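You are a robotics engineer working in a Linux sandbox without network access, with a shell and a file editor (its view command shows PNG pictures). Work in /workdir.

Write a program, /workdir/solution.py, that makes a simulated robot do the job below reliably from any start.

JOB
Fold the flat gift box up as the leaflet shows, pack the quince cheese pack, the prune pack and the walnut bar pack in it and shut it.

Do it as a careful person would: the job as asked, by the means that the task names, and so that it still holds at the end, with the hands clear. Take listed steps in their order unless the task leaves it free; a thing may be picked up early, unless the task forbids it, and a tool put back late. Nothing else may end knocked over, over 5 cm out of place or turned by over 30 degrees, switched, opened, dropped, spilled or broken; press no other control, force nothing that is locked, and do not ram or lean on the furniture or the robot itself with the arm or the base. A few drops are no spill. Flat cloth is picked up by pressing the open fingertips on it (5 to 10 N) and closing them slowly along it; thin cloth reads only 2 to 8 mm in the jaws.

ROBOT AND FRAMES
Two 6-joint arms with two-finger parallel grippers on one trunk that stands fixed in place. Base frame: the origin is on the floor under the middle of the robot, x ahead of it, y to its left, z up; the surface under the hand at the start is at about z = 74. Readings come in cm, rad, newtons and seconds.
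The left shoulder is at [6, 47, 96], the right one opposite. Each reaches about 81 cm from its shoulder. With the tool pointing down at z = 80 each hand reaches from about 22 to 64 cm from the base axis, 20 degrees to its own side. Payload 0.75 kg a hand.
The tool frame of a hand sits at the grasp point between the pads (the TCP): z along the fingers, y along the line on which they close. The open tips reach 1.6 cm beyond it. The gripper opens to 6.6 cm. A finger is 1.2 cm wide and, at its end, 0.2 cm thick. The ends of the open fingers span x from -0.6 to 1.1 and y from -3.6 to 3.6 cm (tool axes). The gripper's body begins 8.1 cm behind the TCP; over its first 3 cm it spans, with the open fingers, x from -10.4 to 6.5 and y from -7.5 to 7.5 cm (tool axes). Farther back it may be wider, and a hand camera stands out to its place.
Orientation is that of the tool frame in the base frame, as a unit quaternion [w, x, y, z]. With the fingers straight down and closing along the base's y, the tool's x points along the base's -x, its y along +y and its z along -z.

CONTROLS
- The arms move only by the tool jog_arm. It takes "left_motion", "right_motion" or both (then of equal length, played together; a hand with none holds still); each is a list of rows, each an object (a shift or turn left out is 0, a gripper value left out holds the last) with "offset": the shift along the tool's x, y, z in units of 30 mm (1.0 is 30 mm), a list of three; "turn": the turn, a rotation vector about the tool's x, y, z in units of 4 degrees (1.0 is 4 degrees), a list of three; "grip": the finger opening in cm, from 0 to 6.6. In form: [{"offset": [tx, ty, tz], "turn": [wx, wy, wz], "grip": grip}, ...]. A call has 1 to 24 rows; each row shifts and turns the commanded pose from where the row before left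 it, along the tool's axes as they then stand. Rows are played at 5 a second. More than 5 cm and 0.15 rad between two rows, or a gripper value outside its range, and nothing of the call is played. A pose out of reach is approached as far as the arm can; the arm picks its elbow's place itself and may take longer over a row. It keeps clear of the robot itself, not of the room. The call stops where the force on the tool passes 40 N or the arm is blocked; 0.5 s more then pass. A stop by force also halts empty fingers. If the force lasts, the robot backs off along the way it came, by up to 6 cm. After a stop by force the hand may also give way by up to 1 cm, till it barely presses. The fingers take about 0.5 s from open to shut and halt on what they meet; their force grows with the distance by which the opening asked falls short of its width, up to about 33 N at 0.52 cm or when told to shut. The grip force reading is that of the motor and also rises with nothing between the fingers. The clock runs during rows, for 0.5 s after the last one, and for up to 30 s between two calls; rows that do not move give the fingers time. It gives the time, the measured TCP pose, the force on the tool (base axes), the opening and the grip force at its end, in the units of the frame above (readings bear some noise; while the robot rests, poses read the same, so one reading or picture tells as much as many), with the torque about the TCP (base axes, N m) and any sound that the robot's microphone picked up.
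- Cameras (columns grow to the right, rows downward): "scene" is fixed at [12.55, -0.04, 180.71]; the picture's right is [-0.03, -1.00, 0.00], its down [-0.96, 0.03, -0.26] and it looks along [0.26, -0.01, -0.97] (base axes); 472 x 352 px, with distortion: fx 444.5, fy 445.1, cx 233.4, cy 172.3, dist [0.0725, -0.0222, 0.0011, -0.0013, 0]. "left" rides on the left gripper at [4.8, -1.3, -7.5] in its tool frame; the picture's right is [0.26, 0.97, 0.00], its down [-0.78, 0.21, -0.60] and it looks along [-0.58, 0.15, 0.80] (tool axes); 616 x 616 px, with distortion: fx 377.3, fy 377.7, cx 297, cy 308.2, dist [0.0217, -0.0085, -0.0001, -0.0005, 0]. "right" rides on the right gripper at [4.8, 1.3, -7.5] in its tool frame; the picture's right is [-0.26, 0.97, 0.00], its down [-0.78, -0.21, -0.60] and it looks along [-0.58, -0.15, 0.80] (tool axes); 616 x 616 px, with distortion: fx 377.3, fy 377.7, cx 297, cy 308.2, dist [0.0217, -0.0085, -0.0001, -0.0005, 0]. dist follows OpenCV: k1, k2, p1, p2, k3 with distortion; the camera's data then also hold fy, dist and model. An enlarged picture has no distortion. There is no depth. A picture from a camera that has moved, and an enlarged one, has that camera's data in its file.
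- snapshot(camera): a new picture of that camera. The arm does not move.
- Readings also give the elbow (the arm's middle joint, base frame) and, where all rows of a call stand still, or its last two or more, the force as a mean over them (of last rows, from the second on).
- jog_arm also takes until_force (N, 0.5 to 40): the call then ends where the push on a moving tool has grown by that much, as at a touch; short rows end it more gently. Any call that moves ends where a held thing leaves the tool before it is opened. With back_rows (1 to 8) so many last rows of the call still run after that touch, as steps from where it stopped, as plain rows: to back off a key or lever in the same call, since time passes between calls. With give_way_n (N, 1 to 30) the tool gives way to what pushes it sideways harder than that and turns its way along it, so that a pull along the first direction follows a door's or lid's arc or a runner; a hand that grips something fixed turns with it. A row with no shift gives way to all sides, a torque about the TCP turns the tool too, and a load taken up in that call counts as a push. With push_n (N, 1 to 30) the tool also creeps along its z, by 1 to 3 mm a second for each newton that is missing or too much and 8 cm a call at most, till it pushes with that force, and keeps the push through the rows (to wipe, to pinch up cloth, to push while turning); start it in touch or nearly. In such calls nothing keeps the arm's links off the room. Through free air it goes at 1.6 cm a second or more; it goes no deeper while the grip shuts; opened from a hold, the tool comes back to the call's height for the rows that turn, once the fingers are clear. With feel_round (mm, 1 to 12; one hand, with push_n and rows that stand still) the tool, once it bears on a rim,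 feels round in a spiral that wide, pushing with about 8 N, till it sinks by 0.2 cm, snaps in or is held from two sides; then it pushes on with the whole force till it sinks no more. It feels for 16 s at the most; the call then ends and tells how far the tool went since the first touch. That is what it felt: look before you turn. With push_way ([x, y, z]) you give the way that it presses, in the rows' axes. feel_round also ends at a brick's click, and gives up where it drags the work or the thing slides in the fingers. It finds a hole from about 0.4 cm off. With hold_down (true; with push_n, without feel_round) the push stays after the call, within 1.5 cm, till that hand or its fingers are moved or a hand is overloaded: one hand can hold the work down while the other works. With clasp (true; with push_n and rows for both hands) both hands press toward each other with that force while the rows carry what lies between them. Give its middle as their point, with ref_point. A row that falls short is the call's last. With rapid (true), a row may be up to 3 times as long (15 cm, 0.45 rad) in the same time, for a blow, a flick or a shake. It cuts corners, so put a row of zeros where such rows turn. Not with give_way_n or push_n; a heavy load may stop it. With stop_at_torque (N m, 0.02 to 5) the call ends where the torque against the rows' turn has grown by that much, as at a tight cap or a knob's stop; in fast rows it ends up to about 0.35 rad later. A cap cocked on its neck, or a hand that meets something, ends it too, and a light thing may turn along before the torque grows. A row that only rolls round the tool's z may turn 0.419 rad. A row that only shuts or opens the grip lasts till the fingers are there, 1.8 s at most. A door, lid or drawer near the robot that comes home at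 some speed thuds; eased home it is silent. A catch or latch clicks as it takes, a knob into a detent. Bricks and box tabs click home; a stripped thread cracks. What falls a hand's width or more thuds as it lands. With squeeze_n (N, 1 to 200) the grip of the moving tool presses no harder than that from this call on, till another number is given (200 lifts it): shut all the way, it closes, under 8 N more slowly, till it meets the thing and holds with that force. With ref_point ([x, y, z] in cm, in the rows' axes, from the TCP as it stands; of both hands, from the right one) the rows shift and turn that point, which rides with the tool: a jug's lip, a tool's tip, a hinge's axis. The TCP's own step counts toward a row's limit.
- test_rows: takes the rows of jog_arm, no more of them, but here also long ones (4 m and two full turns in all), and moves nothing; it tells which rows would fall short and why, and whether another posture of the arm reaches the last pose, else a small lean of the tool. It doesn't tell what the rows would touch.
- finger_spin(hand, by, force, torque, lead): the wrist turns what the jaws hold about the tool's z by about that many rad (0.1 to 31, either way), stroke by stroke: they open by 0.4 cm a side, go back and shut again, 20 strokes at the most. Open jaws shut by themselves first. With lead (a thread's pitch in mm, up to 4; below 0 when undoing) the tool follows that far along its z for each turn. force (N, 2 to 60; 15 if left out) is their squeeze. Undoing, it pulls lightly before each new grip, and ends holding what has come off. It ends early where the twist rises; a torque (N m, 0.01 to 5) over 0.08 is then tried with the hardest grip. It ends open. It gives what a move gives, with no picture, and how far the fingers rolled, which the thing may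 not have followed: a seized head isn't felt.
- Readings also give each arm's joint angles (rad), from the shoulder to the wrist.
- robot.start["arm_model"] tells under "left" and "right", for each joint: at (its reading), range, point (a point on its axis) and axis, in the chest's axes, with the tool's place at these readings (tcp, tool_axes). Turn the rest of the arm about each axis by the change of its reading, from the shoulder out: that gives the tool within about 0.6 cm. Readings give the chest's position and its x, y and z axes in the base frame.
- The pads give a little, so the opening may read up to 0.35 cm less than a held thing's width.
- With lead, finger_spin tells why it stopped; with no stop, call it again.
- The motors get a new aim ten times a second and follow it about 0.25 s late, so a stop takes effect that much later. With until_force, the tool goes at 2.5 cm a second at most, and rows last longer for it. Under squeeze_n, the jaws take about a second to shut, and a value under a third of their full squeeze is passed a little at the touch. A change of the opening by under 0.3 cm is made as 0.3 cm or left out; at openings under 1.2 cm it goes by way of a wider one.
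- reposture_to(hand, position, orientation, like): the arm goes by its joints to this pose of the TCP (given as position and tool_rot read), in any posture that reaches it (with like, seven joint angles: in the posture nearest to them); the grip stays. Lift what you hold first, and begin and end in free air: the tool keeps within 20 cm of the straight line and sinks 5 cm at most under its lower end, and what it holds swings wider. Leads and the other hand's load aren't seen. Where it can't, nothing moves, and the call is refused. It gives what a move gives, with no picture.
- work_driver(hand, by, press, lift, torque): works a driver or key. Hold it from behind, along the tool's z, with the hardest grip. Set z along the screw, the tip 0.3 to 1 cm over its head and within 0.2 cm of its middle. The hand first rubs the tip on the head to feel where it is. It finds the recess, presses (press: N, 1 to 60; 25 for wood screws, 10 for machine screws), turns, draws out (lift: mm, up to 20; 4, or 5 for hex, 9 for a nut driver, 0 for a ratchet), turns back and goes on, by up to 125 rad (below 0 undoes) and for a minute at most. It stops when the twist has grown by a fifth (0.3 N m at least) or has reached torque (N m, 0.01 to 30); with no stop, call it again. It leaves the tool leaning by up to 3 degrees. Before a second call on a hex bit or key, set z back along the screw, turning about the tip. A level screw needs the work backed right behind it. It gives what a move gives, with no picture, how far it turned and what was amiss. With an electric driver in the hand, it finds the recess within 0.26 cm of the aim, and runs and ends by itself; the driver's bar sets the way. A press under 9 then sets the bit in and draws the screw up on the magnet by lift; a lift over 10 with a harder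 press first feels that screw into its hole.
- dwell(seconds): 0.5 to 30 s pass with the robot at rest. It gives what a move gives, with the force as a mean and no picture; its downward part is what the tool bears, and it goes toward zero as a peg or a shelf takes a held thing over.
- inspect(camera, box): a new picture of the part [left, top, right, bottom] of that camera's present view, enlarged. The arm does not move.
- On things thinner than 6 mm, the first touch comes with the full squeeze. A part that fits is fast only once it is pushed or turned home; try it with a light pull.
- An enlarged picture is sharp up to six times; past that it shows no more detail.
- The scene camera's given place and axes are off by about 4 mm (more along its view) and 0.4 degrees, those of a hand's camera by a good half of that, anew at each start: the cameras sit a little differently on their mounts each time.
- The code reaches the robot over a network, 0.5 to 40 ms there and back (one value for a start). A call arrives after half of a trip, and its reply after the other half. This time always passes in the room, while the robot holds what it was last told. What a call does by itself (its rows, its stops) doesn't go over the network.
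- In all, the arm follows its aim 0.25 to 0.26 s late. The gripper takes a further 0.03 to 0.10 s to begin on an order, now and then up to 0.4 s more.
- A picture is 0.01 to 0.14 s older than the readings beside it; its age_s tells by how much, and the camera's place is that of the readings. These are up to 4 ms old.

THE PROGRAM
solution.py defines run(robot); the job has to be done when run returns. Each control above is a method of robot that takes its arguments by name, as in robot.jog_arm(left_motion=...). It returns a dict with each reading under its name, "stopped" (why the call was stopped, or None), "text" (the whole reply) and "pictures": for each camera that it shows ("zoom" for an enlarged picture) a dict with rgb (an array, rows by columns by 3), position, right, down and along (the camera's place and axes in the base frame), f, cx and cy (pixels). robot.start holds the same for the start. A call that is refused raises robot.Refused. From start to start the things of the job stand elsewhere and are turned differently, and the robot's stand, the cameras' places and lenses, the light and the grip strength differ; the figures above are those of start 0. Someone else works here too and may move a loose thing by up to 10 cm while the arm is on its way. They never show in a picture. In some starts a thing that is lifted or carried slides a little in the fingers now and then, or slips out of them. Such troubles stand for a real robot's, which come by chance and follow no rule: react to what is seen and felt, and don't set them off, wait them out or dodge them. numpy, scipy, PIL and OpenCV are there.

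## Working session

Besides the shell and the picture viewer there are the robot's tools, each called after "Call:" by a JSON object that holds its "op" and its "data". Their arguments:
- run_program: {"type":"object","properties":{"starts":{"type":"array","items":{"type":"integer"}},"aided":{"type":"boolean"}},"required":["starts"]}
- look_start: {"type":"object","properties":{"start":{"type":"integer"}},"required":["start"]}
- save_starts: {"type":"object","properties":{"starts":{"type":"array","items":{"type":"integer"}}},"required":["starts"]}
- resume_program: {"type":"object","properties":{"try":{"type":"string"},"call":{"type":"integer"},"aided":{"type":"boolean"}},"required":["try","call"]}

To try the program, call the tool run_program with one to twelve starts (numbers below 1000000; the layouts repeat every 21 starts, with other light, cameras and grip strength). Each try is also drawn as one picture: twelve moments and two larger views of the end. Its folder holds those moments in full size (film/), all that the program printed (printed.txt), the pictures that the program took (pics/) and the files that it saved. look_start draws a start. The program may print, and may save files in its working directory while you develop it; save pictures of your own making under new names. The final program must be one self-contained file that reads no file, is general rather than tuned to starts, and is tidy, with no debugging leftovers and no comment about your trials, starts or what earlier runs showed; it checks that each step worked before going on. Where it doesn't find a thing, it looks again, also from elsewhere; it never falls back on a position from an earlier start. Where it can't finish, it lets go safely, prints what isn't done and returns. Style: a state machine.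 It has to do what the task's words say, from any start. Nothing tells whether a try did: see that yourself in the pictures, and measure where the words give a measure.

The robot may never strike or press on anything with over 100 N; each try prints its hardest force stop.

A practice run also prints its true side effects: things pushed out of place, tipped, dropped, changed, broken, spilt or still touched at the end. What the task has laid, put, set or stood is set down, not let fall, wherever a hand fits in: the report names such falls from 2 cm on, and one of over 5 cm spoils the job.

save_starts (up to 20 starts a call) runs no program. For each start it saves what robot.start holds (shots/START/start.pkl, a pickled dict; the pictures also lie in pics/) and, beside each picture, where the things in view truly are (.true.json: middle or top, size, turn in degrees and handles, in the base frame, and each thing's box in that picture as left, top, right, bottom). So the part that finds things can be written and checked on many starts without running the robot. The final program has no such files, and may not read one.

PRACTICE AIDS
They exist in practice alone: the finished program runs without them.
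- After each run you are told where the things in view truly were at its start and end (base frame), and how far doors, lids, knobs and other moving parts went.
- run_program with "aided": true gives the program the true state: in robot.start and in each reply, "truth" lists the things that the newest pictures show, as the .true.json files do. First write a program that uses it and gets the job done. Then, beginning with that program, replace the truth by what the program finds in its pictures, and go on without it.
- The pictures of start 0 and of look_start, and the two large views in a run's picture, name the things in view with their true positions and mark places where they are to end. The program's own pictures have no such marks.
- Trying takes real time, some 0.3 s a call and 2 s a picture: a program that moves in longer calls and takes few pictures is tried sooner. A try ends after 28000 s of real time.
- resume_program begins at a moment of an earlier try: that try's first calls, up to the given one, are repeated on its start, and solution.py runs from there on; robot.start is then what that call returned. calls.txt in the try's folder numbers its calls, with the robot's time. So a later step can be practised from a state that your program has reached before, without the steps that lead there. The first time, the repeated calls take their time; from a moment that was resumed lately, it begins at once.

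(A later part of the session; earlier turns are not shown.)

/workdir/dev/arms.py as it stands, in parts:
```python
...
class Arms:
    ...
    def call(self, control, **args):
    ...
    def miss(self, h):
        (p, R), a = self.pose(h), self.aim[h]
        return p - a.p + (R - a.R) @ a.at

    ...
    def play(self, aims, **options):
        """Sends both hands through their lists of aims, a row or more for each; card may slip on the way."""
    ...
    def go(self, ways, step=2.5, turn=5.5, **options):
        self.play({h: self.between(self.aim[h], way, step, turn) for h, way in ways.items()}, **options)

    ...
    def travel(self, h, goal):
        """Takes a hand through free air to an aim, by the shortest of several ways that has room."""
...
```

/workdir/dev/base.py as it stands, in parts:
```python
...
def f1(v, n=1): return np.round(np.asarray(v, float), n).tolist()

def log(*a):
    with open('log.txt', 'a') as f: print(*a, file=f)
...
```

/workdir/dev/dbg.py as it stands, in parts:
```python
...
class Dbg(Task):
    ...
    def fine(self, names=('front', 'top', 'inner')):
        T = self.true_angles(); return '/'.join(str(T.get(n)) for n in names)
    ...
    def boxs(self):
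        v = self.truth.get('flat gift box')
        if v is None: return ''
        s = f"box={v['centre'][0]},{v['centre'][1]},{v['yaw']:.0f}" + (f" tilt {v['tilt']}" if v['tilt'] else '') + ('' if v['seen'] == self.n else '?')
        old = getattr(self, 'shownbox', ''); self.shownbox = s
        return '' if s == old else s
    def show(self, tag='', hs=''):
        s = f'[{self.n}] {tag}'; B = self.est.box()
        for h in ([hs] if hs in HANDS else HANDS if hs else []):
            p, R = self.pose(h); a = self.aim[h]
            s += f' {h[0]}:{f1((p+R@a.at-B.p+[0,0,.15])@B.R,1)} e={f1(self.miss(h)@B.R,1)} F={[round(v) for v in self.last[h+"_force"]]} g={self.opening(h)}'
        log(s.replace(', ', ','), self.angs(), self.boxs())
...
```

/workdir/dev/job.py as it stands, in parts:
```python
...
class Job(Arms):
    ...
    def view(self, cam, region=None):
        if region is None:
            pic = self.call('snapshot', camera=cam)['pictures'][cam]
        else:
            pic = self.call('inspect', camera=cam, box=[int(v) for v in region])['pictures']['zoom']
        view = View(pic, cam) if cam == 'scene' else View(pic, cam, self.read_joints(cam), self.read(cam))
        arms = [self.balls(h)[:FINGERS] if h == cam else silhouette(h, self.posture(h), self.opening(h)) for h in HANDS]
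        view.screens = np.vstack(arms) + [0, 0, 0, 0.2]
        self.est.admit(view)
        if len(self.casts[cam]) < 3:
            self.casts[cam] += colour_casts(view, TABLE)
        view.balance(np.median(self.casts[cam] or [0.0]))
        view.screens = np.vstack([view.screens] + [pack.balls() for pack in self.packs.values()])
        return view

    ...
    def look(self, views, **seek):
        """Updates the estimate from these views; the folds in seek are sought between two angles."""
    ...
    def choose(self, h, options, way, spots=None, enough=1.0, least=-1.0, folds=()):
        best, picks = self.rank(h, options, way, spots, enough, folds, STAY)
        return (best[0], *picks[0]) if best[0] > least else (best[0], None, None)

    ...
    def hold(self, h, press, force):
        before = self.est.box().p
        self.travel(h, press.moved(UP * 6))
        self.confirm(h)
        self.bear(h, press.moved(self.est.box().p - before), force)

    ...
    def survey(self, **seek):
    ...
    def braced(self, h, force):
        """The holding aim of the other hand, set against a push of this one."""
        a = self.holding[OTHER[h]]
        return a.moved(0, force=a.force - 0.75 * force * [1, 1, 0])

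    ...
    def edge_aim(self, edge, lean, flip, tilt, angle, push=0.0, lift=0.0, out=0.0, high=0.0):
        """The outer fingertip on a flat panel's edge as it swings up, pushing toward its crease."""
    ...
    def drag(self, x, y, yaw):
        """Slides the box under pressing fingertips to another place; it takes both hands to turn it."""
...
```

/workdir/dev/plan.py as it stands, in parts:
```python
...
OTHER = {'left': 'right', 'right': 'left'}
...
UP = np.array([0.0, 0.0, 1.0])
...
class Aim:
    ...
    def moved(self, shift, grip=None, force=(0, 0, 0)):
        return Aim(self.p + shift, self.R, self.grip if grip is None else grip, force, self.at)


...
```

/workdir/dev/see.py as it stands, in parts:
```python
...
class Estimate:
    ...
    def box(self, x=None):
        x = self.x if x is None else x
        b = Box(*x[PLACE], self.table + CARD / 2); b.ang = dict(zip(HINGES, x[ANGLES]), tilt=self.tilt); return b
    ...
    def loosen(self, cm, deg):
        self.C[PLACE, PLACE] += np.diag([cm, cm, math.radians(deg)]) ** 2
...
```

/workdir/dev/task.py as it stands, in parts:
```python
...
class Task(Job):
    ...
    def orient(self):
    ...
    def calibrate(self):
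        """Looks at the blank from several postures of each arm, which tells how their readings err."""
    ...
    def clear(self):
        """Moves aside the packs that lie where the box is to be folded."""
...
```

```bash
cd /workdir/dev; for d in ../runs/04[56]*; do grep -h -A2 "\] in r" $d/log.txt | grep -v "^--" | grep -E "\] (up|more) r" | sed "s|^|${d: -11} |" | cut -c1-150; done; diff <(sed -n '/def edge_aim/,/def side_push/p' old/job.py) <(sed -n '/def edge_aim/,/def side_push/p' job.py)
```

```text
/045_start1 [285] up r:[0.1,-16.9,4.7] e=[0.1,0.6,0.6] F=[-2,-10,4] g=6.6 inner=56 lid=0 top=12 box=35.5,4.0,3
045_start13 [325] up r:[-1.0,-16.3,4.3] e=[-1.0,1.1,0.2] F=[-1,-2,-5] g=6.6  box=34.7,4.1,3
045_start13 [345] up r:[-0.1,-17.6,4.2] e=[-0.1,-0.2,0.1] F=[-2,-12,2] g=6.6 inner=34 top=20 box=34.8,4.1,3
045_start16 [270] up r:[0.0,-18.4,3.7] e=[0.0,-0.9,-0.4] F=[-4,-14,2] g=6.6 inner=27 top=18 box=40.1,2.7,7
045_start16 [271] more r:[-0.0,-15.8,5.2] e=[-0.0,1.6,1.0] F=[3,-6,2] g=6.6 inner=63 top=17 
045_start19 [280] up r:[0.2,-17.9,4.3] e=[0.2,-0.4,0.2] F=[-4,-15,5] g=6.6 inner=39 top=16 
045_start20 [238] up r:[0.2,-17.8,4.3] e=[0.2,-0.4,0.2] F=[-3,-13,4] g=6.6 inner=34 top=20 box=39.2,2.6,8
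/045_start3 [306] up r:[0.1,-18.6,3.7] e=[0.1,-1.1,-0.4] F=[-4,-16,1] g=6.59 inner=25 top=17 
/045_start3 [307] more r:[-0.0,-15.6,5.4] e=[-0.0,1.8,1.3] F=[1,-6,3] g=6.59 inner=68 top=15 box=39.3,2.8,6
/045_start5 [240] up r:[0.1,-17.7,4.3] e=[0.1,-0.2,0.2] F=[-1,-12,4] g=6.59 inner=39 top=18 box=35.2,4.8,3
/045_start7 [283] up r:[0.2,-17.3,4.5] e=[0.2,0.1,0.4] F=[-4,-14,4] g=6.6 inner=40 top=19 
/045_start9 [273] up r:[-0.5,-17.8,4.2] e=[-0.5,-0.3,0.1] F=[-2,-11,0] g=6.6 inner=24 top=26 box=39.6,2.5,6
/046_start1 [272] up r:[-0.2,-17.3,4.0] e=[-0.2,-0.3,-0.3] F=[-4,-14,0] g=6.6 front=10 inner=12 far=82 top=13 box=35.3,5.3,1
/046_start1 [300] up r:[0.4,-16.9,4.8] e=[0.4,0.1,0.4] F=[0,-11,8] g=6.6 inner=58 top=10 box=35.4,5.5,1
046_start10 [323] up r:[0.2,-16.6,4.7] e=[0.2,0.4,0.4] F=[-8,-15,13] g=6.61 inner=62 top=8 box=38.5,9.8,-8
046_start11 [282] up r:[-0.9,-16.1,4.5] e=[-0.9,0.9,0.1] F=[-4,-5,-2] g=6.61  box=35.6,5.2,1
046_start11 [305] up r:[-0.9,-16.1,4.4] e=[-0.9,1.0,0.0] F=[-6,-7,0] g=6.61  box=35.5,6.6,1
046_start11 [333] up r:[-0.7,-16.5,4.1] e=[-0.7,0.5,-0.2] F=[-7,-12,1] g=6.61 front=17 inner=27 top=13 box=35.6,7.1,1
046_start12 [263] up r:[0.3,-17.4,4.3] e=[0.3,-0.4,-0.1] F=[-6,-15,5] g=6.6 inner=15 near_fe=78 top=37 box=38.0,9.7,-1
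046_start16 [272] up r:[0.3,-16.5,4.7] e=[0.3,0.5,0.4] F=[-8,-14,11] g=6.6 inner=57 far_be=77 top=12 box=39.1,10.0,-8
046_start18 [257] up r:[-0.1,-17.3,4.4] e=[-0.1,-0.2,0.1] F=[-9,-18,11] g=6.6 inner=37 top=21 box=37.9,9.5,-7
/046_start5 [227] up r:[-0.2,-16.4,4.9] e=[-0.2,0.6,0.5] F=[-4,-7,3] g=6.59 inner=24 top=2 box=35.9,4.5,3
/046_start6 [299] up r:[0.3,-16.9,4.6] e=[0.3,0.1,0.3] F=[-6,-15,10] g=6.59 inner=55 top=12 box=37.8,9.3,-1
/046_start7 [259] up r:[-0.8,-16.0,4.4] e=[-0.8,1.0,0.0] F=[-3,-4,-2] g=6.6  box=34.5,4.5,4
/046_start7 [283] up r:[-1.1,-15.9,4.3] e=[-1.1,1.1,-0.1] F=[-3,-4,-2] g=6.6 inner=1 top=1 box=34.4,5.7,3
/046_start7 [311] up r:[-0.8,-16.6,3.9] e=[-0.8,0.4,-0.5] F=[-3,-9,-2] g=6.6 front=14 inner=8 top=9 box=34.0,8.2,2
/046_start7 [339] up r:[-1.1,-15.9,4.2] e=[-1.1,1.1,-0.1] F=[-6,-9,1] g=6.6 front=0 inner=1 top=1 box=33.8,10.1,1
/046_start7 [367] up r:[-1.1,-16.5,3.6] e=[-1.1,0.5,-0.8] F=[-6,-10,1] g=6.6 front=14 inner=8 top=9 box=33.7,13.1,-1
/046_start8 [300] up r:[-0.9,-16.1,4.5] e=[-0.9,0.9,0.2] F=[-4,-4,0] g=6.59  box=36.6,5.4,0
/046_start8 [329] up r:[0.2,-17.4,4.3] e=[0.2,-0.4,-0.0] F=[-3,-13,4] g=6.59 inner=32 top=24 box=36.7,6.1,1
42,43c42,43
<         if lag > 0.5:
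<             more = aim(top, push, lift + min(5, 3.5 * lag))
---
>         if lag > 0.9:
>             more = aim(top, push, lift + min(4, 2.5 * lag))
```

```bash
cd /workdir/dev; cat > e2.py <<'E'
class Exp(Dbg):
    def trial(self, h, edge, names, tag, lean, flip, tilt, push, down=-3, lift=3.5, top=14, fine=False, grow=0):
        g = OTHER[h]
        def aim(*args, **kw):
            return self.edge_aim(edge, lean, flip, tilt, *args, **kw)
        try:
            self.travel(h, aim(0, out=0.9, high=3))
            self.look([h])
            self.go({h: [aim(0, out=0.7, high=0.5), aim(0, lift=down, out=0.7)]})
            for part in (0.55, 1):
                a = aim(0, push * part, down)
                self.go({h: [a], g: [self.braced(h, a.force)]})
            e0, f0 = self.miss(h) @ self.est.box().R, self.last[h + '_force']
            if fine: self.show('in', h); self.call('snapshot', camera=h)
            angles = [a for a in 60 * np.linspace(0, 1, 24) ** 1.5 if a <= top]
            way = [aim(a, push + grow * min(1, a / 5), lift * min(1, a * edge[2] / 110)) for a in angles]
            if fine:
                for a, w in zip(angles, way):
                    self.play({h: [w], g: [self.braced(h, w.force)]})
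                    self.show(f'  {a:.1f} {self.fine(names)}', h)
            else:
                self.play({h: way, g: [self.braced(h, a.force) for a in way]})
            log(f'T {tag} lean {lean} flip {flip} tilt {tilt} push {push}+{grow} down {down}: {self.fine(names)} e0={f1(e0)} F0={f1(f0,0)} e={f1(self.miss(h) @ self.est.box().R)} F={f1(self.last[h+"_force"],0)}'.replace(', ', ','), self.boxs())
            self.go({h: [aim(top / 2, out=0.3), aim(5, out=1.2), aim(0, out=1.2, high=3)], g: [self.holding[g]]})
            self.est.loosen(0.3, 1)
        except Setback as s:
            log('T', tag, lean, flip, tilt, 'SETBACK', str(s)[:60])
            self.go({g: [self.holding[g]], h: [self.aim[h].moved(UP * 3)]})
def run(robot):
    b = Exp(robot)
    b.orient(); b.calibrate(); b.clear()
    b.drag(34, 7, 0); b.drag(34, 7, 0)
    for name, h, edge, names, spots, base, top in (('far', 'left', (np.array([8.65, 0, 0]), X, 5.07, Y), ('far',), [(-4, -2)], (10, -1, 5), 14), ('front', 'right', (np.array([0, -14.93, 0]), -Y, 4.79, X), ('front', 'top', 'inner'), [(0, 5)], (0, -1, 25), 20)):
        _, _, press = b.choose(h, [()], lambda: [b.edge_aim(edge, *base, 0)], lambda: spots, least=-5)
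        b.hold(OTHER[h], press, 13)
        lean, flip, tilt = base
        T = lambda *a, **k: b.trial(h, edge, names, name, *a, top=top, **k)
        T(lean, flip, tilt, 8.5, fine=True)
        T(lean, flip, tilt, 8.5)
        T(lean, flip, tilt, 5)
        T(lean, flip, tilt, 8.5, down=0)
        T(lean, flip, tilt, 5, grow=5)
        T(lean, flip, tilt, 8.5, down=-7)
        for o in ([(4, -1, 0), (10, -1, -5), (0, -1, 0), (20, -1, 10)] if name == 'far' else [(0, -1, 5), (0, -1, 15), (0, -1, 35), (10, -1, 15)]):
            T(*o, 8.5)
        b.survey()
    log('END')
E
./mk e2.py
```

```text
(no output)
```

Call:
{"op": "run_program", "data": {"starts": [4,7,9,11], "aided": true}}

```text
start 4: the program ran to its end; ended at 369 s after 268 calls; force stops 1, the hardest at 40 N; side effects: none; picture: runs/047_start4/film.png
truly, at the start (base frame, cm): flat gift box middle [33.0, 15.4, 74.1], turned -26.0 degrees; quince cheese pack middle [25.8, -31.3, 75.1], turned 14.0 degrees; flat gift box inside top [33.1, 15.6, 74.3], turned -26.0 degrees; prune pack middle [28.7, -18.6, 75.1], turned -90.0 degrees; walnut bar pack middle [42.6, -15.8, 75.0], turned -29.0 degrees; flat gift box front wall middle [27.8, 4.9, 74.1], turned to -0.0 degrees (shut 90.0, open 0.0); flat gift box right side middle [43.1, 10.5, 74.1], turned to 0.0 degrees (shut 90.0, open 0.0); flat gift box right front ear middle [37.9, -0.1, 74.1], turned to -0.0 degrees (shut 90.0, open 0.0); flat gift box wall top middle [26.5, 2.3, 74.1], turned to -0.0 degrees (shut 90.0, open 0.0); flat gift box inner wall middle [25.3, -0.2, 74.1], turned to 0.0 degrees (shut 90.0, open 0.0); flat gift box left side middle [22.9, 20.4, 74.1], turned to 0.0 degrees (shut 90.0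, open 0.0); flat gift box left front ear middle [17.8, 9.8, 74.1], turned to -0.0 degrees (shut 90.0, open 0.0); flat gift box back wall middle [38.2, 25.9, 74.1], turned to -0.0 degrees (shut 90.0, open 0.0); flat gift box right back ear middle [48.2, 20.9, 74.1], turned to 0.0 degrees (shut 90.0, open 0.0); flat gift box left back ear middle [28.1, 30.8, 74.1], turned to 0.0 degrees (shut 90.0, open 0.0); flat gift box lid middle [43.1, 36.0, 74.1], turned to 0.0 degrees (shut 90.0, open 0.0)
truly, at the end (base frame, cm): flat gift box middle [32.8, 7.7, 74.2], turned 7.0 degrees; quince cheese pack middle [25.8, -31.3, 75.1], turned 14.0 degrees; flat gift box inside top [32.8, 7.9, 74.3], turned 7.0 degrees; prune pack middle [34.7, -28.6, 75.1], turned -91.0 degrees; walnut bar pack middle [45.0, -29.4, 75.0], turned -30.0 degrees; flat gift box lid flap middle [29.0, 41.2, 74.2], turned to 0.2 degrees (shut 90.0, open 0.0); flat gift box lid middle [30.2, 30.5, 74.1], turned to 0.0 degrees (shut 90.0, open 0.0); flat gift box right lid wing middle [40.3, 32.0, 74.2], turned to 0.4 degrees (shut 90.0, open 0.0); flat gift box left lid wing middle [20.0, 29.7, 74.2], turned to 0.2 degrees (shut 90.0, open 0.0); flat gift box back wall middle [31.5, 19.4, 74.2], turned to -0.0 degrees (shut 90.0, open 0.0); flat gift box right back ear middle [42.6, 20.6, 74.2], turned to 0.5 degrees (shut 90.0, open 0.0); flat gift box left back ear middle [20.4, 18.0, 74.2], turned to 0.2 degrees (shut 90.0, open 0.0); flat gift box right side middle [44.0, 9.0, 74.2], turned to 1.0 degrees (shut 90.0, open 0.0); flat gift box left side middle [21.7, 6.4, 74.2], turned to 0.2 degrees (shut 90.0, open 0.0)
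truly, parts that move: flat gift box front wall turns from 90 (shut) to 0 (open) degrees: -0 at the start, -0 to 4.5 on the way, 0.1 at the end; flat gift box right side turns from 90 (shut) to 0 (open) degrees: 0 at the start, 0 to 3 on the way, 1 at the end; flat gift box right front ear turns from 90 (shut) to 0 (open) degrees: -0 at the start, -0 to -0 on the way, 0 at the end; flat gift box wall top turns from 90 (shut) to 0 (open) degrees: -0 at the start, -0 to 7 on the way, 0.7 at the end; flat gift box inner wall turns from 90 (shut) to 0 (open) degrees: 0 at the start, 0 to 6.6 on the way, 0.8 at the end; flat gift box left side turns from 90 (shut) to 0 (open) degrees: 0 at the start, 0 to 0.2 on the way, 0.2 at the end; flat gift box left front ear turns from 90 (shut) to 0 (open) degrees: -0 at the start, -0 to 0.2 on the way, 0.2 at the end; flat gift box back wall turns from 90 (shut) to 0 (open) degrees: -0 at the start, -0 to 0.2 on the way, -0 at the end

start 7: the program ran to its end; ended at 354 s after 260 calls; force stops 0; side effects: none; picture: runs/047_start7/film.png
truly, at the start (base frame, cm): flat gift box middle [26.2, 8.6, 74.1], turned -11.0 degrees; quince cheese pack middle [26.8, -17.3, 75.1], turned 14.0 degrees; flat gift box inside top [26.3, 8.8, 74.3], turned -11.0 degrees; prune pack middle [30.2, -28.1, 75.1], turned -146.0 degrees; walnut bar pack middle [44.7, -28.8, 75.0], turned -144.0 degrees; flat gift box right side middle [37.3, 6.5, 74.1], turned to 0.0 degrees (shut 90.0, open 0.0); flat gift box right back ear middle [39.4, 18.0, 74.1], turned to 0.0 degrees (shut 90.0, open 0.0); flat gift box right front ear middle [35.0, -5.0, 74.1], turned to -0.0 degrees (shut 90.0, open 0.0); flat gift box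 back wall middle [28.4, 20.1, 74.1], turned to -0.0 degrees (shut 90.0, open 0.0); flat gift box front wall middle [24.0, -2.9, 74.1], turned to -0.0 degrees (shut 90.0, open 0.0); flat gift box wall top middle [23.5, -5.7, 74.1], turned to -0.0 degrees (shut 90.0, open 0.0); flat gift box left side middle [15.2, 10.7, 74.1], turned to 0.0 degrees (shut 90.0, open 0.0); flat gift box inner wall middle [23.0, -8.5, 74.1], turned to 0.0 degrees (shut 90.0, open 0.0); flat gift box left back ear middle [17.4, 22.2, 74.1], turned to 0.0 degrees (shut 90.0, open 0.0); box leaflet middle [62.3, 19.7, 87.3], turned -73.0 degrees; flat gift box right lid wing middle [40.6, 29.6, 74.1], turned to 0.0 degrees (shut 90.0, open 0.0)
truly, at the end (base frame, cm): flat gift box middle [30.1, 16.2, 74.1], turned 13.0 degrees; quince cheese pack middle [35.4, -35.9, 75.1], turned 14.0 degrees; flat gift box inside top [30.0, 16.3, 74.3], turned 13.0 degrees; prune pack middle [30.2, -28.1, 75.1], turned -146.0 degrees; walnut bar pack middle [44.7, -28.8, 75.0], turned -144.0 degrees; flat gift box lid middle [25.0, 38.5, 74.1], turned to -0.0 degrees (shut 90.0, open 0.0); flat gift box right lid wing middle [34.8, 41.1, 74.2], turned to 0.1 degrees (shut 90.0, open 0.0); flat gift box lid flap middle [22.6, 49.0, 74.2], turned to 0.1 degrees (shut 90.0, open 0.0); flat gift box back wall middle [27.5, 27.6, 74.1], turned to 0.0 degrees (shut 90.0, open 0.0); flat gift box right back ear middle [38.4, 30.1, 74.2], turned to 0.3 degrees (shut 90.0, open 0.0); flat gift box left lid wing middle [14.9, 36.6, 74.2], turned to 0.3 degrees (shut 90.0, open 0.0); flat gift box left back ear middle [16.6, 25.0, 74.2], turned to 0.2 degrees (shut 90.0, open 0.0); flat gift box right side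 middle [41.0, 18.7, 74.2], turned to 0.3 degrees (shut 90.0, open 0.0); flat gift box left side middle [19.2, 13.7, 74.2], turned to 0.3 degrees (shut 90.0, open 0.0); box leaflet middle [62.3, 19.7, 87.3], turned -73.0 degrees
truly, parts that move: flat gift box right side turns from 90 (shut) to 0 (open) degrees: 0 at the start, 0 to 11.5 on the way, 0.3 at the end; flat gift box right back ear turns from 90 (shut) to 0 (open) degrees: 0 at the start, 0 to 0.3 on the way, 0.3 at the end; flat gift box right front ear turns from 90 (shut) to 0 (open) degrees: -0 at the start, -0 to 0.2 on the way, 0.2 at the end; flat gift box back wall turns from 90 (shut) to 0 (open) degrees: -0 at the start, -0 to 0.1 on the way, 0 at the end; flat gift box front wall turns from 90 (shut) to 0 (open) degrees: -0 at the start, -0 to 12.7 on the way, 0 at the end; flat gift box wall top turns from 90 (shut) to 0 (open) degrees: -0 at the start, -0.1 to 8.1 on the way, -0.1 at the end; flat gift box left side turns from 90 (shut) to 0 (open) degrees: 0 at the start, 0 to 0.3 on the way, 0.3 at the end; flat gift box inner wall turns from 90 (shut) to 0 (open) degrees: 0 at the start, 0 to 7.2 on the way, 0.1 at the end

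start 9: the program ran to its end; ended at 367 s after 268 calls; force stops 0; side effects: none; picture: runs/047_start9/film.png
truly, at the start (base frame, cm): flat gift box middle [46.2, 8.3, 74.1], turned -14.0 degrees; quince cheese pack middle [35.4, -18.5, 75.1], turned -65.0 degrees; flat gift box inside top [46.2, 8.5, 74.3], turned -14.0 degrees; prune pack middle [41.1, -34.3, 75.1], turned -165.0 degrees; walnut bar pack middle [49.0, -23.1, 75.0], turned 125.0 degrees; flat gift box left side middle [35.3, 11.1, 74.1], turned to 0.0 degrees (shut 90.0, open 0.0); flat gift box left front ear middle [32.4, -0.3, 74.1], turned to -0.0 degrees (shut 90.0, open 0.0); flat gift box left back ear middle [38.2, 22.4, 74.1], turned to 0.0 degrees (shut 90.0, open 0.0); flat gift box front wall middle [43.3, -3.1, 74.1], turned to -0.0 degrees (shut 90.0, open 0.0); flat gift box wall top middle [42.6, -5.9, 74.1], turned to -0.0 degrees (shut 90.0, open 0.0); flat gift box back wall middle [49.1, 19.7, 74.1], turned to -0.0 degrees (shut 90.0, open 0.0); flat gift box inner wall middle [41.9, -8.6, 74.1], turned to 0.0 degrees (shut 90.0, open 0.0); flat gift box right side middle [57.1, 5.5, 74.1], turned to 0.0 degrees (shut 90.0, open 0.0); flat gift box right front ear middle [54.1, -5.9, 74.1], turned to -0.0 degrees (shut 90.0, open 0.0); flat gift box left lid wing middle [42.1, 33.4, 74.1], turned to 0.0 degrees (shut 90.0, open 0.0); flat gift box right back ear middle [59.9, 16.8, 74.1], turned to 0.0 degrees (shut 90.0, open 0.0)
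truly, at the end (base frame, cm): flat gift box middle [31.6, 10.7, 74.1], turned 16.0 degrees; quince cheese pack middle [32.6, -27.2, 75.1], turned 0.0 degrees; flat gift box inside top [31.5, 10.9, 74.3], turned 16.0 degrees; prune pack middle [41.1, -34.3, 75.1], turned -165.0 degrees; walnut bar pack middle [49.6, -28.8, 75.0], turned 125.0 degrees; flat gift box right lid wing middle [34.8, 35.9, 74.2], turned to 0.4 degrees (shut 90.0, open 0.0); flat gift box lid flap middle [22.0, 43.0, 74.2], turned to 0.4 degrees (shut 90.0, open 0.0); flat gift box lid middle [25.1, 32.7, 74.2], turned to -0.0 degrees (shut 90.0, open 0.0); flat gift box right back ear middle [39.0, 25.1, 74.2], turned to 0.3 degrees (shut 90.0, open 0.0); flat gift box left lid wing middle [15.2, 30.1, 74.2], turned to 0.3 degrees (shut 90.0, open 0.0); flat gift box back wall middle [28.2, 22.0, 74.2], turned to 0.0 degrees (shut 90.0, open 0.0); flat gift box left back ear middle [17.5, 18.7, 74.2], turned to 0.2 degrees (shut 90.0, open 0.0); flat gift box right side middle [42.3, 13.9, 74.2], turned to 0.4 degrees (shut 90.0, open 0.0); flat gift box left side middle [20.8, 7.5, 74.2], turned to 0.1 degrees (shut 90.0, open 0.0); flat gift box inner wall middle [36.5, -6.0, 74.5], turned to 1.1 degrees (shut 90.0, open 0.0)
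truly, parts that move: flat gift box left side turns from 90 (shut) to 0 (open) degrees: 0 at the start, 0 to 0.2 on the way, 0.1 at the end; flat gift box left front ear turns from 90 (shut) to 0 (open) degrees: -0 at the start, -0 to 0.6 on the way, 0.6 at the end; flat gift box left back ear turns from 90 (shut) to 0 (open) degrees: 0 at the start, 0 to 0.3 on the way, 0.2 at the end; flat gift box front wall turns from 90 (shut) to 0 (open) degrees: -0 at the start, -0 to 15.4 on the way, 1.9 at the end; flat gift box wall top turns from 90 (shut) to 0 (open) degrees: -0 at the start, -0 to 9.8 on the way, 1 at the end; flat gift box back wall turns from 90 (shut) to 0 (open) degrees: -0 at the start, -0 to 0.2 on the way, 0 at the end; flat gift box inner wall turns from 90 (shut) to 0 (open) degrees: 0 at the start, 0 to 8.8 on the way, 1.1 at the end; flat gift box right side turns from 90 (shut) to 0 (open) degrees: 0 at the start, 0 to 7.1 on the way, 0.4 at the end

start 11: the program ran to its end; ended at 344 s after 256 calls; force stops 1, the hardest at 40 N; side effects: none; picture: runs/047_start11/film.png
truly, at the start (base frame, cm): flat gift box middle [35.4, 10.3, 74.1], turned -28.0 degrees; quince cheese pack middle [26.6, -18.5, 75.1], turned -26.0 degrees; flat gift box inside top [35.5, 10.4, 74.3], turned -28.0 degrees; prune pack middle [56.6, -30.6, 75.1], turned 46.0 degrees; walnut bar pack middle [43.4, -16.1, 75.0], turned 82.0 degrees; flat gift box front wall middle [29.9, -0.1, 74.1], turned to -0.0 degrees (shut 90.0, open 0.0); flat gift box wall top middle [28.6, -2.6, 74.1], turned to -0.0 degrees (shut 90.0, open 0.0); flat gift box right side middle [45.3, 5.0, 74.1], turned to 0.0 degrees (shut 90.0, open 0.0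); flat gift box right front ear middle [39.8, -5.3, 74.1], turned to -0.0 degrees (shut 90.0, open 0.0); flat gift box inner wall middle [27.2, -5.1, 74.1], turned to 0.0 degrees (shut 90.0, open 0.0); flat gift box left side middle [25.5, 15.6, 74.1], turned to -0.0 degrees (shut 90.0, open 0.0); flat gift box left front ear middle [20.0, 5.2, 74.1], turned to -0.0 degrees (shut 90.0, open 0.0); flat gift box back wall middle [41.0, 20.6, 74.1], turned to -0.0 degrees (shut 90.0, open 0.0); flat gift box right back ear middle [50.8, 15.3, 74.1], turned to 0.0 degrees (shut 90.0, open 0.0); flat gift box left back ear middle [31.0, 25.9, 74.1], turned to 0.0 degrees (shut 90.0, open 0.0); flat gift box lid middle [46.2, 30.5, 74.1], turned to 0.0 degrees (shut 90.0, open 0.0)
truly, at the end (base frame, cm): flat gift box middle [29.9, 13.4, 74.1], turned 12.0 degrees; quince cheese pack middle [28.6, -29.1, 75.1], turned -26.0 degrees; flat gift box inside top [29.8, 13.6, 74.3], turned 12.0 degrees; prune pack middle [56.6, -30.6, 75.1], turned 46.0 degrees; walnut bar pack middle [42.5, -29.3, 75.0], turned 82.0 degrees; flat gift box right lid wing middle [35.0, 38.3, 74.2], turned to 0.4 degrees (shut 90.0, open 0.0); flat gift box lid middle [25.1, 35.9, 74.1], turned to -0.0 degrees (shut 90.0, open 0.0); flat gift box lid flap middle [22.8, 46.4, 74.2], turned to 0.1 degrees (shut 90.0, open 0.0); flat gift box right back ear middle [38.4, 27.2, 74.2], turned to 0.2 degrees (shut 90.0, open 0.0); flat gift box back wall middle [27.4, 24.9, 74.1], turned to 0.0 degrees (shut 90.0, open 0.0); flat gift box left lid wing middle [15.0, 34.0, 74.2], turned to 0.4 degrees (shut 90.0, open 0.0); flat gift box left back ear middle [16.5, 22.5, 74.2], turned to 0.2 degrees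 (shut 90.0, open 0.0); flat gift box right side middle [40.8, 15.8, 74.2], turned to 0.2 degrees (shut 90.0, open 0.0); flat gift box left side middle [18.9, 11.1, 74.2], turned to 0.4 degrees (shut 90.0, open 0.0)
truly, parts that move: flat gift box front wall turns from 90 (shut) to 0 (open) degrees: -0 at the start, -0 to 10.8 on the way, 0 at the end; flat gift box wall top turns from 90 (shut) to 0 (open) degrees: -0 at the start, -0.1 to 10.1 on the way, 0.2 at the end; flat gift box right side turns from 90 (shut) to 0 (open) degrees: 0 at the start, 0 to 7 on the way, 0.2 at the end; flat gift box right front ear turns from 90 (shut) to 0 (open) degrees: -0 at the start, -0 to 0.2 on the way, 0.2 at the end; flat gift box inner wall turns from 90 (shut) to 0 (open) degrees: 0 at the start, 0 to 9.5 on the way, 0.3 at the end; flat gift box left side turns from 90 (shut) to 0 (open) degrees: -0 at the start, -0 to 0.4 on the way, 0.4 at the end; flat gift box left front ear turns from 90 (shut) to 0 (open) degrees: -0 at the start, -0 to -0 on the way, 0 at the end; flat gift box back wall turns from 90 (shut) to 0 (open) degrees: -0 at the start, -0 to 0.1 on the way, 0 at the end
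```

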